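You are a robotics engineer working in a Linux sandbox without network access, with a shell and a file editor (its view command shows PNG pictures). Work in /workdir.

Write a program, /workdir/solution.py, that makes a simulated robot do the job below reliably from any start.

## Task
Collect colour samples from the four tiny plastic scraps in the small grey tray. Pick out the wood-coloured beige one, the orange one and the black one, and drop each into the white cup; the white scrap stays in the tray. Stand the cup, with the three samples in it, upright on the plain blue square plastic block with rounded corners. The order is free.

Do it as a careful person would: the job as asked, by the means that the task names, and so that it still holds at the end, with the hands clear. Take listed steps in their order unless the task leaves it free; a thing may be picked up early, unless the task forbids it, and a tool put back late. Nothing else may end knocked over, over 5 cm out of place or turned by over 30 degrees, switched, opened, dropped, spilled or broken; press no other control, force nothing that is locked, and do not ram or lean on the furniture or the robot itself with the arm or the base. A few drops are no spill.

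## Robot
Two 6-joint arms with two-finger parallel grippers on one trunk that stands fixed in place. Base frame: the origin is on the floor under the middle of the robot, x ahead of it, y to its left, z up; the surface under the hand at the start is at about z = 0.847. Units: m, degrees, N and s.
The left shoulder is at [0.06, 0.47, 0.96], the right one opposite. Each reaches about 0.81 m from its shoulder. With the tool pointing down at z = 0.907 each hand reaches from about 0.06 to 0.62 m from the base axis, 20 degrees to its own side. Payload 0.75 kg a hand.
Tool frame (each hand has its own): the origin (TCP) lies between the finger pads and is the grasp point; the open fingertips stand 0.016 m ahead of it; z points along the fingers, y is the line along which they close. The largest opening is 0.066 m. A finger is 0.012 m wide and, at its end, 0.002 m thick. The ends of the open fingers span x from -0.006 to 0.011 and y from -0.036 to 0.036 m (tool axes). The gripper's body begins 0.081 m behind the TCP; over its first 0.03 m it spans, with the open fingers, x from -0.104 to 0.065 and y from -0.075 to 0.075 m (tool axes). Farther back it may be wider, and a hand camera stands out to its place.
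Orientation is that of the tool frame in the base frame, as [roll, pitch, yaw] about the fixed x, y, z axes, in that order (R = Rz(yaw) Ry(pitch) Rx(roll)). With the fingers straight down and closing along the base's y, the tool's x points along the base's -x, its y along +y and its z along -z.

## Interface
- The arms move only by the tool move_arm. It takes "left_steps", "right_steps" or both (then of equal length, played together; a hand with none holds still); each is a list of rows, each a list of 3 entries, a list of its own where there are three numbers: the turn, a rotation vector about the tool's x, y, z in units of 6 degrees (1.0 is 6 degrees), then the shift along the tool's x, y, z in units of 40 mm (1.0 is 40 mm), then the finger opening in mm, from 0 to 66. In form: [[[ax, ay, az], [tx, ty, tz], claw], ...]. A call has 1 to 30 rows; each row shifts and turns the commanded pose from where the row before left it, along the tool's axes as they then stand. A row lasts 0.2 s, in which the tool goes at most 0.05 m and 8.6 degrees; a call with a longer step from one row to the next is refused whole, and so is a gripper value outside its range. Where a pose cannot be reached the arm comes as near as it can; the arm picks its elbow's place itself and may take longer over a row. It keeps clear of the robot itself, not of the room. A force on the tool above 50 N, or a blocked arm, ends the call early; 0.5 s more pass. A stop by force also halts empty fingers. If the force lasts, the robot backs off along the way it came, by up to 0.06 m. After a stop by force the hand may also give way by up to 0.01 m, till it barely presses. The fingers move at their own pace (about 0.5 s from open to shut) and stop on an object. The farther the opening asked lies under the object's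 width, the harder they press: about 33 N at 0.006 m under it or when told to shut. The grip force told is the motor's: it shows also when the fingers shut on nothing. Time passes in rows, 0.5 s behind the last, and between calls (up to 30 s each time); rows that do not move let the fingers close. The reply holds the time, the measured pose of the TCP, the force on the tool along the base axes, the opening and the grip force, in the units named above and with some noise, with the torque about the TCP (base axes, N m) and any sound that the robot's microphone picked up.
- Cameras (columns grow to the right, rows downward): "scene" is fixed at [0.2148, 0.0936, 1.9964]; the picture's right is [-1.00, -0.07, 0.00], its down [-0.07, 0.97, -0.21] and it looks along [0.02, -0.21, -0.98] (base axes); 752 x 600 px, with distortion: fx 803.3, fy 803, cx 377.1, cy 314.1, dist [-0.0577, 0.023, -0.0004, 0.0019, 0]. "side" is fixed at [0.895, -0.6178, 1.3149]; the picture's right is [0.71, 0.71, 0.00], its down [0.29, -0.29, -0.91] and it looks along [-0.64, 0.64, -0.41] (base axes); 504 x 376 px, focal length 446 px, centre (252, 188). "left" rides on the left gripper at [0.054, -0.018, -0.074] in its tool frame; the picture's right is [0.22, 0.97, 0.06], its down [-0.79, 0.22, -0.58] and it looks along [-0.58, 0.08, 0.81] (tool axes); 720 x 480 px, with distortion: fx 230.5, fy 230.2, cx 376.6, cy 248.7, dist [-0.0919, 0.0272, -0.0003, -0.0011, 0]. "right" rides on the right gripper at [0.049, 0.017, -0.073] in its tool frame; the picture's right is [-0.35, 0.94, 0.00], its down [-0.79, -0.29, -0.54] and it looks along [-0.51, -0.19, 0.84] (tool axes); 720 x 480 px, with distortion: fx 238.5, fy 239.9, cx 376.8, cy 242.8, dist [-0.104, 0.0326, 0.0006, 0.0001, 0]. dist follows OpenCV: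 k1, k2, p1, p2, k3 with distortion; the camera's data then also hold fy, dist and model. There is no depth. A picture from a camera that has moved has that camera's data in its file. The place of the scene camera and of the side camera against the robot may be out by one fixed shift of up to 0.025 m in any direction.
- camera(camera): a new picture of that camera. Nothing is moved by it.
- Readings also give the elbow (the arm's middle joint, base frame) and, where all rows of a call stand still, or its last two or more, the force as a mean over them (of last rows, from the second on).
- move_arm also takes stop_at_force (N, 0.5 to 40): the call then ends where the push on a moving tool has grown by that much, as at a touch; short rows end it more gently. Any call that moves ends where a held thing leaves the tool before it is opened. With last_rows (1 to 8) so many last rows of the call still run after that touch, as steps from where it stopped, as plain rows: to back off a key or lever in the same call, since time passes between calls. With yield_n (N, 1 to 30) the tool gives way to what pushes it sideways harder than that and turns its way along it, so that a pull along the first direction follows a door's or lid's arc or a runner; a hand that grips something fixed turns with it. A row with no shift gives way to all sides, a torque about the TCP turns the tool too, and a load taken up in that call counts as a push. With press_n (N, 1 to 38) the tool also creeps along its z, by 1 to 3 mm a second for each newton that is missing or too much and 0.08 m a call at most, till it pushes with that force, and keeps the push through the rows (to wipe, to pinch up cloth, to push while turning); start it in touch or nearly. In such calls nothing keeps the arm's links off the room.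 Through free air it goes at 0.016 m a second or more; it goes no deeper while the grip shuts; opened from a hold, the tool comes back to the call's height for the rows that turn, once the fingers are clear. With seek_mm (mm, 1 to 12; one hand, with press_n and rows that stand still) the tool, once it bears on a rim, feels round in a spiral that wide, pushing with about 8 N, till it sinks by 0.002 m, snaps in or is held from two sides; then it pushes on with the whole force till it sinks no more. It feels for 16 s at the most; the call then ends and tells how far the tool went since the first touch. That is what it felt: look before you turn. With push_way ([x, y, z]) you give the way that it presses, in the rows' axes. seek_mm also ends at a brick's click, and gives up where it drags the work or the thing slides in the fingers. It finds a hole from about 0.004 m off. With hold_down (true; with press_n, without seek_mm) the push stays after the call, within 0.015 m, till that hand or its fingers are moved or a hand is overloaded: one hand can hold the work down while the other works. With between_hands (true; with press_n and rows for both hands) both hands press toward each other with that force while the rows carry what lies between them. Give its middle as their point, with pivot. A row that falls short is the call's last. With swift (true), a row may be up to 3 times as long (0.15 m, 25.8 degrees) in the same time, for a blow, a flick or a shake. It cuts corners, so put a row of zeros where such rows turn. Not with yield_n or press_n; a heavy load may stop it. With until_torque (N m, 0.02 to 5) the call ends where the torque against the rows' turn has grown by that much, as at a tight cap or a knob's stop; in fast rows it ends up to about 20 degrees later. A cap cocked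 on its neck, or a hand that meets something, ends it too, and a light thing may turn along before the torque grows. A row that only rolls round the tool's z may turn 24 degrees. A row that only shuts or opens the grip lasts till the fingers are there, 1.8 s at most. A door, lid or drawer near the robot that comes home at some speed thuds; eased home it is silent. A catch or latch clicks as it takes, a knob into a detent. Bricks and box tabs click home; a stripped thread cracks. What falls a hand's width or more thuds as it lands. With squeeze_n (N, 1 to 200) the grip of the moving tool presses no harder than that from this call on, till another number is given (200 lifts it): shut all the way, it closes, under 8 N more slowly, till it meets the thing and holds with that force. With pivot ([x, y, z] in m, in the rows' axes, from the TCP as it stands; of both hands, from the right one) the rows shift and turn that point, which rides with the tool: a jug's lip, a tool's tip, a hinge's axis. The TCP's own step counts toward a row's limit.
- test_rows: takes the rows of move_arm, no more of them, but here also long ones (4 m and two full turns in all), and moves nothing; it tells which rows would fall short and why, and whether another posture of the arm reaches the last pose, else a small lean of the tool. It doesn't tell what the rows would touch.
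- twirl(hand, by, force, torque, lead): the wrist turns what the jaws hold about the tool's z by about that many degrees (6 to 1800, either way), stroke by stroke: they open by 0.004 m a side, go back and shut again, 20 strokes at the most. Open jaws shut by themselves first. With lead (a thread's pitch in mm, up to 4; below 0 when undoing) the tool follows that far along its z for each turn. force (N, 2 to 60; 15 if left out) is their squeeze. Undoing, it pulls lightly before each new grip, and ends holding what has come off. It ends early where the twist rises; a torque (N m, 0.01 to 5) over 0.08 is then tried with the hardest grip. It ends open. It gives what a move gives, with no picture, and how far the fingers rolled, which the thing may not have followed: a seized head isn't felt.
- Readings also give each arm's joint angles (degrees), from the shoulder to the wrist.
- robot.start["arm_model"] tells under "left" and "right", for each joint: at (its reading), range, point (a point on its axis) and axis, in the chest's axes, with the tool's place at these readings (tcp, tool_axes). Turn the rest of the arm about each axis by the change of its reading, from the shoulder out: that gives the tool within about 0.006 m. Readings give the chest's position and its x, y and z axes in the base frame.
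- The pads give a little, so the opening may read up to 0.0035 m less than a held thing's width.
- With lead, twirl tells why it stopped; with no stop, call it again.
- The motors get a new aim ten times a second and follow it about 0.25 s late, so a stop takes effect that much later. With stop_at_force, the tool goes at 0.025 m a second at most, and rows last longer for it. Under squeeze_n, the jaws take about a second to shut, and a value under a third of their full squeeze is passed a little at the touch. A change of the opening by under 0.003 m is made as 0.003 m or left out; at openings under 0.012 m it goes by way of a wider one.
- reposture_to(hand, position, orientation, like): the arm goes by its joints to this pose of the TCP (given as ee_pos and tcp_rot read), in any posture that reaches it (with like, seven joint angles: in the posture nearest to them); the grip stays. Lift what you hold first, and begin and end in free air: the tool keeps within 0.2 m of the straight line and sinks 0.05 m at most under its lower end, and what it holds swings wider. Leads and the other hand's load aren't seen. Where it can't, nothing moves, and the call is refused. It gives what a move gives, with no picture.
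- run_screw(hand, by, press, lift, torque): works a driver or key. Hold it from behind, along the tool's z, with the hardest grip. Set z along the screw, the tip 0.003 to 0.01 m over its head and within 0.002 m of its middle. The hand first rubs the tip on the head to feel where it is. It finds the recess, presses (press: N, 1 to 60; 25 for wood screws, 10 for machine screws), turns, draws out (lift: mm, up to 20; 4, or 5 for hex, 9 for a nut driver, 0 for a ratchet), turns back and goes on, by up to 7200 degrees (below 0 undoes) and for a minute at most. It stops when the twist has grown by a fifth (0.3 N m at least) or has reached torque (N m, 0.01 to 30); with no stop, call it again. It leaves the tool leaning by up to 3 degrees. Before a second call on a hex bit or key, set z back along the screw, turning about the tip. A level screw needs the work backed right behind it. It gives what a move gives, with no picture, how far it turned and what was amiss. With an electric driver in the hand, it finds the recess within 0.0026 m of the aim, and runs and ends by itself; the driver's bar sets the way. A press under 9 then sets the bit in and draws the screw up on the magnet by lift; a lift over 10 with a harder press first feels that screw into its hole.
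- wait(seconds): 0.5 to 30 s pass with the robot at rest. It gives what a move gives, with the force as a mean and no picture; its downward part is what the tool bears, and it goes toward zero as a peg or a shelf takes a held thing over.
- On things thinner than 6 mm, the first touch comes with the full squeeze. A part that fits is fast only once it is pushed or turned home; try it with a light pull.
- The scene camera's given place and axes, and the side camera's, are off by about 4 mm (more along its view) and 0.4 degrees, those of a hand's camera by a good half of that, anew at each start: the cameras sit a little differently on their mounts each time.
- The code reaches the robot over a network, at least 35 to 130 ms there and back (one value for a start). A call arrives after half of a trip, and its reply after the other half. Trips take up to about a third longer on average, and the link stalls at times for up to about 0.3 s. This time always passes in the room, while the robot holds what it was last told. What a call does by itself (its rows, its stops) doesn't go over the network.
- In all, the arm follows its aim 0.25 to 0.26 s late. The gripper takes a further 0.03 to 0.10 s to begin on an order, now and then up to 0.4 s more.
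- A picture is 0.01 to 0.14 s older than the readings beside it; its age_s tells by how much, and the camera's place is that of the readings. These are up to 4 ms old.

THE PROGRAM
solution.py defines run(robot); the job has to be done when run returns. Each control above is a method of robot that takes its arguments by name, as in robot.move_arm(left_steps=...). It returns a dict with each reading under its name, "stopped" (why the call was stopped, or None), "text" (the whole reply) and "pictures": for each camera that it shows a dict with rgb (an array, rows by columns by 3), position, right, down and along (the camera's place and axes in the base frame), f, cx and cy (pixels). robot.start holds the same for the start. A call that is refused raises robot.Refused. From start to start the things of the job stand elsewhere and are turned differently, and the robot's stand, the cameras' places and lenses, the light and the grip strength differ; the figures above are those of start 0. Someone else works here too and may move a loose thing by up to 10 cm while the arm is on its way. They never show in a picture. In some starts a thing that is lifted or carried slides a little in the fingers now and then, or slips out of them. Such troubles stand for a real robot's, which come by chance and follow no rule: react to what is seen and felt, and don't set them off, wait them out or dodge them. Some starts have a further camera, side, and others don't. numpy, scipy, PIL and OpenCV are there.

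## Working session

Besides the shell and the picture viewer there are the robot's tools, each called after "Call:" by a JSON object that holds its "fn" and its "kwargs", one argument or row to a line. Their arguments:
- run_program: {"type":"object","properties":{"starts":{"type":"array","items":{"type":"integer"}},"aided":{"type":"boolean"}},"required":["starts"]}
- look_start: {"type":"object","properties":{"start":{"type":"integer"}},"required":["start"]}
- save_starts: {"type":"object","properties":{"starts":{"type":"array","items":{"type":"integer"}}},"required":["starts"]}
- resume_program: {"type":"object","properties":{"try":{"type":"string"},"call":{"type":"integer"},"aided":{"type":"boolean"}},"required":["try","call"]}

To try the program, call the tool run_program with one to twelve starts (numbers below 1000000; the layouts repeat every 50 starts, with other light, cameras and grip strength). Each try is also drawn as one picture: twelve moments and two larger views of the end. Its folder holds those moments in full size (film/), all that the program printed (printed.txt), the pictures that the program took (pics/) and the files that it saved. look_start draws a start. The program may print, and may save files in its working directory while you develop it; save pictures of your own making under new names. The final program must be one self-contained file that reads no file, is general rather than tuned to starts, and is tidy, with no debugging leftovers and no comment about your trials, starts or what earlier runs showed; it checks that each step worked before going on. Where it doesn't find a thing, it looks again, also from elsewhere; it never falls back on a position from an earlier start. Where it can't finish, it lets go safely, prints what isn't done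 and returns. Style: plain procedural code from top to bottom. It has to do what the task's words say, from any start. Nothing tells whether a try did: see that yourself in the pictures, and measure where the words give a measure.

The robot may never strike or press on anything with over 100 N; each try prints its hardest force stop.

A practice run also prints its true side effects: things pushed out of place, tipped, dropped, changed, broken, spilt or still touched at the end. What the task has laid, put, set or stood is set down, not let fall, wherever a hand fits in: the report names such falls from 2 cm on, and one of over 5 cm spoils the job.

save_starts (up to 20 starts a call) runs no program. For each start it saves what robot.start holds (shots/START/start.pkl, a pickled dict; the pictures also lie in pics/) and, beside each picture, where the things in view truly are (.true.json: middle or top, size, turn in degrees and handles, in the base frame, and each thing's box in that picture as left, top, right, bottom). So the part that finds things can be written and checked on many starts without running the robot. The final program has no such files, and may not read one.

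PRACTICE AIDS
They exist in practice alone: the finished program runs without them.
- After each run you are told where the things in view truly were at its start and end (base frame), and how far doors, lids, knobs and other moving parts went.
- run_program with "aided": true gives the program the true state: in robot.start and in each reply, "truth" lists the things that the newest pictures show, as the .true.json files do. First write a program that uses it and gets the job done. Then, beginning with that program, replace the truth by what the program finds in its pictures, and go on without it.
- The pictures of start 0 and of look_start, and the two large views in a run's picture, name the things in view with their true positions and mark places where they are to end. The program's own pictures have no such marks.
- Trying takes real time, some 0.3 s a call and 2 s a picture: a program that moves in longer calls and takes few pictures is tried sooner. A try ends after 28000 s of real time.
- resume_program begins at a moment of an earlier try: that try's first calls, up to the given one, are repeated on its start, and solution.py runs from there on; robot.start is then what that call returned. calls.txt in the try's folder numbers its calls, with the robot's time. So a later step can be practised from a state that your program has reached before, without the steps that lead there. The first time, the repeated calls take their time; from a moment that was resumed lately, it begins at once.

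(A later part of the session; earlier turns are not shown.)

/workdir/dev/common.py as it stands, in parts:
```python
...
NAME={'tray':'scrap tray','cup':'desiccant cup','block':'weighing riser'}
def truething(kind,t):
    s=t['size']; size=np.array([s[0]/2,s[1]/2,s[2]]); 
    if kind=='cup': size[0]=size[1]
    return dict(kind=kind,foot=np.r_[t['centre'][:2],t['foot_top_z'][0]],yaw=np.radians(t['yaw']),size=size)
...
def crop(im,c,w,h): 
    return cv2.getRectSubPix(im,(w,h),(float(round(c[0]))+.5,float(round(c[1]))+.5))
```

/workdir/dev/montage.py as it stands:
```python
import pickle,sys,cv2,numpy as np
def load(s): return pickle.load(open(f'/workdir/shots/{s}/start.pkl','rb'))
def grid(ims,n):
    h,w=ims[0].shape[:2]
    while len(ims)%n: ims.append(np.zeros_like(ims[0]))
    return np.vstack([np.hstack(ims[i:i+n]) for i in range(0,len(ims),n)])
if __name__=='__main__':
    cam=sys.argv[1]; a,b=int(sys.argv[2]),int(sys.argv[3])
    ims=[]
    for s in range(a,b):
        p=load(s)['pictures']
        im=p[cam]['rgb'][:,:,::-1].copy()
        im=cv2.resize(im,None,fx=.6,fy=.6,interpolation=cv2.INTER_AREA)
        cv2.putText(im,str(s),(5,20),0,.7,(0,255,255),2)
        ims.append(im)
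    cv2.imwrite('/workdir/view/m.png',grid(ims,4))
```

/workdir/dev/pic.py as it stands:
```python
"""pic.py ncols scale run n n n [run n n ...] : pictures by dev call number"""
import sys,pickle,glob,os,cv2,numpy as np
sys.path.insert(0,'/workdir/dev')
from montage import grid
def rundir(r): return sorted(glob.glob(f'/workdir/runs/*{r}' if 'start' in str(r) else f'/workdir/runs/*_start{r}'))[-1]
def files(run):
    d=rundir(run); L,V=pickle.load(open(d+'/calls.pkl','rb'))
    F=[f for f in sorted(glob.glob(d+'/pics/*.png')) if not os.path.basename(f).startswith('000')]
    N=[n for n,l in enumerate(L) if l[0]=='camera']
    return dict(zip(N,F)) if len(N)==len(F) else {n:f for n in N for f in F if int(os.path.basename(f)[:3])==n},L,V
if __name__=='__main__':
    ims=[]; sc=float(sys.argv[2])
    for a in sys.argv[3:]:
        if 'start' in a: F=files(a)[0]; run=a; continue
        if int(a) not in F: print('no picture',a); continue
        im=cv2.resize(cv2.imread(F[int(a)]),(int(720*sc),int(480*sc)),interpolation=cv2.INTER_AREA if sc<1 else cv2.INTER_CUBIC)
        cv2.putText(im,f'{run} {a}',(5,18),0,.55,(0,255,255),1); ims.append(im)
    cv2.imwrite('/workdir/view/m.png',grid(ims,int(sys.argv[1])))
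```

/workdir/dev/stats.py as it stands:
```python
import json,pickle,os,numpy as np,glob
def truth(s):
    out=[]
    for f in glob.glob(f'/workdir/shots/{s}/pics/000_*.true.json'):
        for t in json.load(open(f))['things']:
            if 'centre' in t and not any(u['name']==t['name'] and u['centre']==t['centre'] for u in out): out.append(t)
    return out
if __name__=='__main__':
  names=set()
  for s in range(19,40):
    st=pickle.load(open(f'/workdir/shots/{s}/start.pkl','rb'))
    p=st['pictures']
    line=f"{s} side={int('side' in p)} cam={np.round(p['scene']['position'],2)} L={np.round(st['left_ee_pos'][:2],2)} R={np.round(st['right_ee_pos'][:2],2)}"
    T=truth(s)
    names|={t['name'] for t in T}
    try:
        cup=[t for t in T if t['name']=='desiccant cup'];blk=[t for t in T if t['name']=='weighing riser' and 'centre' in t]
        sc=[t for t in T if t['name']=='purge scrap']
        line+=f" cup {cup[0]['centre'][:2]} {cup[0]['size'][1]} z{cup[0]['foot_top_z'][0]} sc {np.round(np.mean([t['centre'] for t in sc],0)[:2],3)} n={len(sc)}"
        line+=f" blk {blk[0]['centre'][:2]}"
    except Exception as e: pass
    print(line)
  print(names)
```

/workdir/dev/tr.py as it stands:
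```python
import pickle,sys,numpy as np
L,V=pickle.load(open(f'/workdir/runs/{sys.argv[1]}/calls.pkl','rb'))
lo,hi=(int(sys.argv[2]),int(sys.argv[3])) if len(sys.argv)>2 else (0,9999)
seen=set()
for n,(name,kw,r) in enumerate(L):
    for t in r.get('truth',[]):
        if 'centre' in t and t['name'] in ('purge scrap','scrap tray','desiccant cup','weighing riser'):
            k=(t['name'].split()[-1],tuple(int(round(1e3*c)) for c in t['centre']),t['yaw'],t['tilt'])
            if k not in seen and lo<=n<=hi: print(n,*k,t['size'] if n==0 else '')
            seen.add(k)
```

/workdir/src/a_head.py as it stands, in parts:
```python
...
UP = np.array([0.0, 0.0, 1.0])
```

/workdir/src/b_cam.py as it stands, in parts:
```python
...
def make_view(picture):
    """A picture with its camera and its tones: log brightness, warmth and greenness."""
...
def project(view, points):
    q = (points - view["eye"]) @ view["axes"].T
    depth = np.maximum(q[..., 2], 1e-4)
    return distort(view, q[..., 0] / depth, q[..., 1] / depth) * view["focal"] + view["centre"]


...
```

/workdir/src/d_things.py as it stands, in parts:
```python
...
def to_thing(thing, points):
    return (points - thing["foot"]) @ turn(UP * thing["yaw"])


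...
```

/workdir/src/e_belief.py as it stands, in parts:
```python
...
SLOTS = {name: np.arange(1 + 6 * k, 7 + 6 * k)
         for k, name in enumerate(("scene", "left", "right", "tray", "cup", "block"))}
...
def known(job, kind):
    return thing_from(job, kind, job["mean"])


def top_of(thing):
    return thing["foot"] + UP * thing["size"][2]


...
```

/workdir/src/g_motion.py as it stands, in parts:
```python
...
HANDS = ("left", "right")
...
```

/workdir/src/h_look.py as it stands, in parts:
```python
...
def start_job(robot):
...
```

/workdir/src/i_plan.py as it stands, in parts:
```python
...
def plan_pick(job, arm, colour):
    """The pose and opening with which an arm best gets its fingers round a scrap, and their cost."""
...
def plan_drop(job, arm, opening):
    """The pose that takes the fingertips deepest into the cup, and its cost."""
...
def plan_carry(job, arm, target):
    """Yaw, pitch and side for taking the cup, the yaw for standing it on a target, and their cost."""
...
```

```bash
cd /workdir && for s in 18 68 4; do f=runs/010_start$s/dev.txt; grep -E "plan|free| run<run" $f | cut -c1-130; grep scraps $f | sed -n '2p;$p'; done; python3 dev/tr.py 010_start18 1 99 | tr '\n' ';'
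```

```text
  plan left orange [-12.8   1.9  19.1   1.8  -3.   28. ] 60.7
  plan right orange [117.5  31.1   0.1  -5.   -0.   20.7] 45.0
  free left [-8.9 -2.4 13.8  1.1 -0.1] 6.3
  free right [-1.8 -5.7 22.5  0.5 -0.3] 3.4
 18 t26 r run<run<<module> [364, 56, 16, -2, -5, 23] lag [ 3.8 -2.   6.1] F [-8, -11, 6] w0.0 g16 
 20 t27 r run<run<<module> [364, 58, 17, -2, -5, 23] lag [4.1 2.5 5.9] F [14, 19, 12] w4.9 g0 
 22 t28 r run<run<<module> [362, 56, 13, -2, -5, 23] lag [1.9 3.6 1.2] F [14, 19, 10] w15.3 g3 
 24 t30 r run<run<<module> [360, 50, 8, -2, -5, 22] lag [ 0.6  1.3 -5.5] F [15, 21, 5] w20.8 g0 
 26 t30 r run<run<<module> [359, 48, 9, -2, -5, 22] lag [ 0.   2.4 -5.8] F [15, 21, 5] w24.7 g0 
  7   scraps ora a141 (60.1 32.2) bei a102 (-4.8 11.0) whi a51 (-45.6 -11.3) bla a83 (4.2 -16.1)
 30   scraps ora a158 (47.3 26.6) bei a94 (-7.4 10.5) whi a33 (-47.3 -16.0) bla a84 (2.6 -16.4)
  plan left orange [-97.6  -1.6 -14.4   1.7   3.9  27.7] 64.0
  plan right orange [116.6  30.7   0.4  -4.4  -0.3  20. ] 46.0
  free left [-7.5 -2.2 13.9  1.1 -0.2] 6.2
  free right [-2.5 -6.1 21.8  0.1 -0.2] 3.4
 17 t24 r run<run<<module> [363, 56, 17, -3, -5, 23] lag [4.4 0.1 6.7] F [9, 10, 10] w0.0 g23 
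 19 t25 r run<run<<module> [362, 57, 17, -2, -5, 23] lag [3.4 4.1 6.4] F [16, 19, 11] w5.2 g0 
 21 t26 r run<run<<module> [363, 54, 20, -3, -5, 23] lag [4.6 4.2 7.7] F [12, 17, 11] w13.8 g0 
 23 t28 r run<run<<module> [359, 47, 11, -2, -6, 22] lag [ 1.7  0.9 -2.7] F [9, 13, 5] w21.1 g1 
 25 t29 r run<run<<module> [358, 45, 10, -2, -6, 22] lag [ 0.7  2.2 -4.6] F [15, 21, 6] w27.4 g0 
  7   scraps ora a110 (60.1 32.2) bei a118 (-4.1 10.9) whi a86 (-45.2 -10.6) bla a81 (4.6 -16.2)
 29   scraps ora a127 (48.0 31.4) bei a125 (-7.5 15.2) whi a66 (-52.0 -1.7) bla a78 (-1.2 -11.8)
  plan left beige [-26.7 -16.2  12.2   0.6  -0.5  26.7] 13.0
  plan right beige [-10.3   4.2  19.9   2.3   0.5  30.9] 22.3
  free left [-96.1  -1.1 -11.5  -0.    0.1] 0.9
  free right [-7.7 -1.8 22.2  0.8 -0.1] 3.1
 17 t24 l run<run<<module> [342, 117, 15, -97, -11, 3] lag [ 2.4  3.2 -9. ] F [10, -12, 2] w0.0 g21 
 19 t25 l run<run<<module> [341, 117, 16, -96, -11, 3] lag [-1.6  4.1 -8.8] F [-9, 11, -4] w6.0 g0 
 21 t26 l run<run<<module> [344, 117, 17, -96, -11, 3] lag [-1.6  4.3 -8.3] F [-10, 10, -4] w14.0 g0 
 23 t28 l run<run<<module> [350, 115, 24, -96, -11, 2] lag [ 0.1  3.  -2.3] F [-15, 15, -2] w21.0 g0 
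 25 t29 l run<run<<module> [353, 115, 25, -96, -11, 2] lag [-0.3  2.4 -2. ] F [-14, 15, -2] w28.0 g0 
  7   scraps ora a152 (14.6 10.1) bei a157 (43.6 29.4) whi a56 (-43.9 -11.4) bla a130 (4.6 -16.7)
 29   scraps ora a149 (14.3 9.2) bei a158 (43.7 27.6) whi a66 (-43.6 -11.9) bla a131 (4.1 -17.6)
18 scrap (365, -17, 860) -162.0 0 ;18 scrap (361, 51, 860) -149.0 1 ;18 scrap (393, -15, 860) -57.0 0 ;18 tray (377, -15, 873) -104.0 0 ;18 scrap (375, -62, 860) -104.0 0 ;20 scrap (366, -16, 860) -161.0 0 ;20 scrap (361, 51, 861) -151.0 17 ;20 scrap (394, -13, 860) -55.0 0 ;20 tray (378, -12, 873) -103.0 0 ;20 scrap (377, -60, 860) -101.0 0 ;22 scrap (365, -10, 860) -159.0 0 ;22 scrap (359, 49, 863) -164.0 66 ;22 scrap (393, -6, 860) -52.0 0 ;22 tray (377, -6, 873) -101.0 0 ;22 scrap (377, -54, 860) -100.0 0 ;23 scrap (359, 49, 863) -164.0 65 ;24 scrap (365, -14, 860) -159.0 0 ;24 scrap (360, 42, 860) -148.0 0 ;24 scrap (393, -10, 860) -52.0 0 ;24 tray (377, -9, 873) -101.0 0 ;24 scrap (378, -57, 860) -100.0 0 ;26 scrap (365, -18, 860) -159.0 0 ;26 scrap (359, 38, 860) -147.0 0 ;26 scrap (392, -13, 860) -51.0 0 ;26 tray (377, -13, 874) -101.0 0 ;26 scrap (377, -62, 861) -100.0 0 ;28 scrap (366, -20, 860) -157.0 0 ;28 scrap (358, 37, 860) -146.0 0 ;28 scrap (393, -14, 860) -50.0 0 ;28 tray (378, -14, 873) -99.0 0 ;28 scrap (384, -63, 860) -99.0 0 ;
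```

```bash
cd /workdir && cat > dev/plans.py <<'EOF'
from common import *
import common
from stats import truth
common.dev_say=lambda *a:None; common.dev_located=lambda *a:None
class R: pass
def truejob(s):
    T=truth(s)+truth(s+50)+truth(s+100); r=R(); r.start=load(s); job=start_job(r)
    for k,n in NAME.items():
        t=[x for x in T if x['name']==n]
        if not t: return None
        t=truething(k,t[0]); job['mean'][SLOTS[k]]=np.r_[t['foot'][:2],t['yaw'],t['size']*([1.04,1.04,1] if k=='cup' else 1)]; job['mean'][0]=t['foot'][2]; job['seen'].add(k)
    sc={tuple(x['centre'][:2]):x for x in T if x['name']=='purge scrap'}.values(); tray=known(job,'tray')
    for i,x in enumerate(sc): job['scraps']['white' if abs(x['yaw']-np.degrees(tray['yaw']))<1.1 else str(i)]={'at':np.r_[to_thing(tray,np.array(x['centre']))[:2],.01]}
    return job
if __name__=='__main__':
  for s in range(40):
    job=truejob(s)
    if job is None: print(s,'-'); continue
    line='%2d '%s+' '.join('%s'%np.int32(known(job,k)['foot'][:2]*100).tolist() for k in NAME).ljust(32)
    for h in HANDS:
        a=job[h]; d=plan_drop(job,a,.024)
        line+=' | pick '+' '.join('%3.0f'%min(plan_pick(job,a,c)[2],999) for c in job['scraps'] if c!='white')+' drop %3.0f l%2.0f'%(min(d[1],999),57*np.linalg.norm(d[0][4:]))+' carry %3.0f'%min(plan_carry(job,a,top_of(known(job,'block')))[1],999)
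    print(line)
EOF
time python3 dev/plans.py
```

```text
0 -
 1 [35, -26] [42, -7] [42, 13]      | pick 206 328 247 drop  11 l27 carry   3 | pick   1   0   1 drop   4 l 4 carry   7
 2 [43, 12] [43, -13] [39, -29]     | pick   0   0   0 drop  15 l42 carry 289 | pick   9 118  32 drop   5 l 2 carry   0
 3 [31, 19] [33, 2] [43, -16]       | pick   0   3   1 drop   9 l 3 carry  12 | pick  57 129  76 drop   9 l11 carry   0
 4 [35, 6] [36, -22] [48, -39]      | pick  14   0   0 drop  20 l57 carry 665 | pick  20   3   2 drop   5 l 0 carry   0
 5 [37, 11] [40, -4] [41, -21]      | pick   1   0   1   0 drop   7 l18 carry  96 | pick  14   7   3  13 drop   5 l 7 carry   0
 6 [38, 14] [38, -7] [34, -28]      | pick   1   0   1 drop  12 l25 carry 203 | pick  51  18  31 drop   9 l 5 carry   0
 7 [34, 11] [47, -7] [48, -26]      | pick   2   0   0 drop  13 l36 carry 310 | pick  20   1  10 drop   5 l 9 carry   0
 8 [46, 19] [40, -1] [34, -18]      | pick  10   0   0 drop   8 l13 carry   8 | pick 294 227 184 drop   7 l 9 carry   0
 9 [36, -16] [41, 6] [38, 26]       | pick  46  47  84 drop   9 l12 carry   0 | pick   1   0   1 drop  12 l24 carry 198
10 [39, 1] [40, -24] [41, -45]      | pick   0   0   0 drop  68 l63 carry 730 | pick   0   1   0 drop   9 l 6 carry   0
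11 [35, 2] [40, -15] [42, -28]      | pick   1   0   1 drop  15 l43 carry 294 | pick   1   3   3 drop   4 l 5 carry   0
12 -
13 [53, 18] [53, 0] [45, -10]       | pick  26   0   0 drop  14 l31 carry   6 | pick 409 281 298 drop  15 l31 carry   4
14 [41, 11] [40, -4] [30, -25]      | pick   5   7   0 drop   9 l19 carry  94 | pick  58 106  25 drop   6 l 0 carry   0
15 [35, 15] [34, -13] [34, -27]     | pick   1   0   0 drop  13 l32 carry 177 | pick 116  29  12 drop   8 l10 carry   0
16 [39, 15] [46, 0] [47, -34]       | pick   0   1   0 drop   8 l19 carry 502 | pick  61  98  58 drop   7 l16 carry   1
17 [37, 12] [47, -3] [29, -26]      | pick   1   0   6 drop  12 l27 carry 106 | pick  13  19  69 drop   8 l14 carry   0
18 [37, -1] [42, -26] [29, -47]     | pick   0  66   0 drop 130 l63 carry 689 | pick   0  51   1 drop   8 l 0 carry   0
19 [36, -22] [28, -5] [36, 8]       | pick 223 142 271 drop   6 l10 carry   0 | pick   0   0   1 drop   5 l 1 carry   1
20 [39, 15] [47, -10] [36, -17]     | pick   0   0   0 drop  17 l44 carry   9 | pick  36  55  27 drop   8 l 0 carry   0
21 [42, 15] [46, -2] [28, -17]      | pick   0   0   0 drop  10 l21 carry   5 | pick  63 133  75 drop   7 l11 carry   0
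22 [37, 2] [32, -22] [41, -38]      | pick   1   1   5 drop  19 l51 carry 557 | pick   2   3  12 drop   9 l 6 carry   0
23 [47, 24] [54, 2] [40, -10]       | pick   0   0   0 drop  11 l26 carry   4 | pick 385 375 428 drop  15 l36 carry   6
24 [40, 11] [50, 5] [43, -17]       | pick   0   0   0 drop   7 l14 carry  35 | pick  19  38   7 drop  14 l34 carry   5
25 [34, 13] [47, -2] [42, -25]      | pick   1   0   0 drop  13 l24 carry 221 | pick  38   9   6 drop  10 l15 carry   1
26 [48, 13] [49, -6] [35, -17]      | pick   0   0   0 drop  14 l37 carry   8 | pick 126 123  91 drop   7 l10 carry   0
27 [36, 25] [41, 12] [32, 0]        | pick   2  17   1 drop   4 l 9 carry   0 | pick 288 393 235 drop  14 l39 carry   6
28 [45, 9] [40, -5] [42, -19]       | pick   0   0  12 drop   8 l19 carry  49 | pick  22  21  99 drop   6 l 4 carry   0
29 [46, -11] [40, 3] [36, 27]       | pick  55  42  75 drop   9 l 9 carry   0 | pick   2   0  16 drop  10 l16 carry 198
30 [35, 1] [47, -7] [31, -39]       | pick   0   0   2 drop  14 l34 carry 467 | pick   0   1   3 drop   8 l12 carry   0
31 [43, 13] [56, -2] [49, -26]      | pick   1  11   0 drop  15 l39 carry 336 | pick  82 122  41 drop  13 l31 carry   4
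32 [39, 24] [45, 0] [43, -18]       | pick   0   0  10 drop   8 l14 carry  55 | pick 188 230 361 drop   8 l16 carry   1
33 [38, 20] [42, 2] [34, -19]       | pick   1   0   1 drop   5 l11 carry   9 | pick 257  99 152 drop   7 l16 carry   1
34 [35, 31] [31, 14] [31, -13]      | pick   0   0   0 drop   9 l 6 carry   3 | pick 490 420 417 drop  15 l28 carry   4
35 [42, -18] [42, 5] [37, 30]       | pick 114  85 152 drop   9 l12 carry   0 | pick  14   3   0 drop  12 l24 carry 282
36 [44, 18] [49, 6] [45, -17]       | pick   0   0   1 drop   7 l10 carry  49 | pick 151 150 259 drop  15 l35 carry   5
37 [45, 11] [53, -3] [48, -17]      | pick   0   1   0 drop  16 l36 carry 105 | pick  41 118  20 drop  12 l24 carry   2
38 [42, 20] [49, 5] [45, -23]       | pick   1   0   3 drop  10 l12 carry 187 | pick 180 197 271 drop  16 l32 carry   5
39 [38, 2] [43, -13] [33, -45]      | pick   0   0   0 drop  17 l42 carry 650 | pick   0   1   1 drop   9 l 5 carry   0
real	0m43.586s
user	0m43.236s
sys	0m0.302s
```

```bash
cd /workdir && cat > dev/cupv.py <<'EOF'
from common import *
from pic import files
ims=[]
for run in ['007_start5']+['008_start%d'%s for s in (0,1,3,4,6,7)]:
    F,L,V=files(run); N=sorted(F)
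    rel=[n for n,l in enumerate(L) if l[0]=='move_arm' and len(list(l[1].values())[0])==1 and 'squeeze_n' not in l[1] and not np.any(np.abs(list(l[1].values())[0][0][1])>1e-9)]
    for n in (rel[1]+3,rel[2]+3):
        r=L[n][2]; t=[t for t in r['truth'] if t['name']=='desiccant cup' and 'box' in t]
        p=list(r['pictures'].values())[0]; im=cv2.imread(F[n]); v=make_view(dict(p,rgb=im))
        if not t: continue
        c=project(v,np.array(t[0]['centre'])-UP*.02)
        ims.append(cv2.resize(crop(im,c,130,130),None,fx=2.7,fy=2.7,interpolation=cv2.INTER_CUBIC))
cv2.imwrite('/workdir/view/m.png',grid(ims,5))
EOF
python3 dev/cupv.py
```

```text
Traceback (most recent call last):
  File "/workdir/dev/cupv.py", line 13, in <module>
    cv2.imwrite('/workdir/view/m.png',grid(ims,5))
                                      ~~~~^^^^^^^
  File "/workdir/dev/montage.py", line 4, in grid
    h,w=ims[0].shape[:2]
        ~~~^^^
IndexError: list index out of range
```

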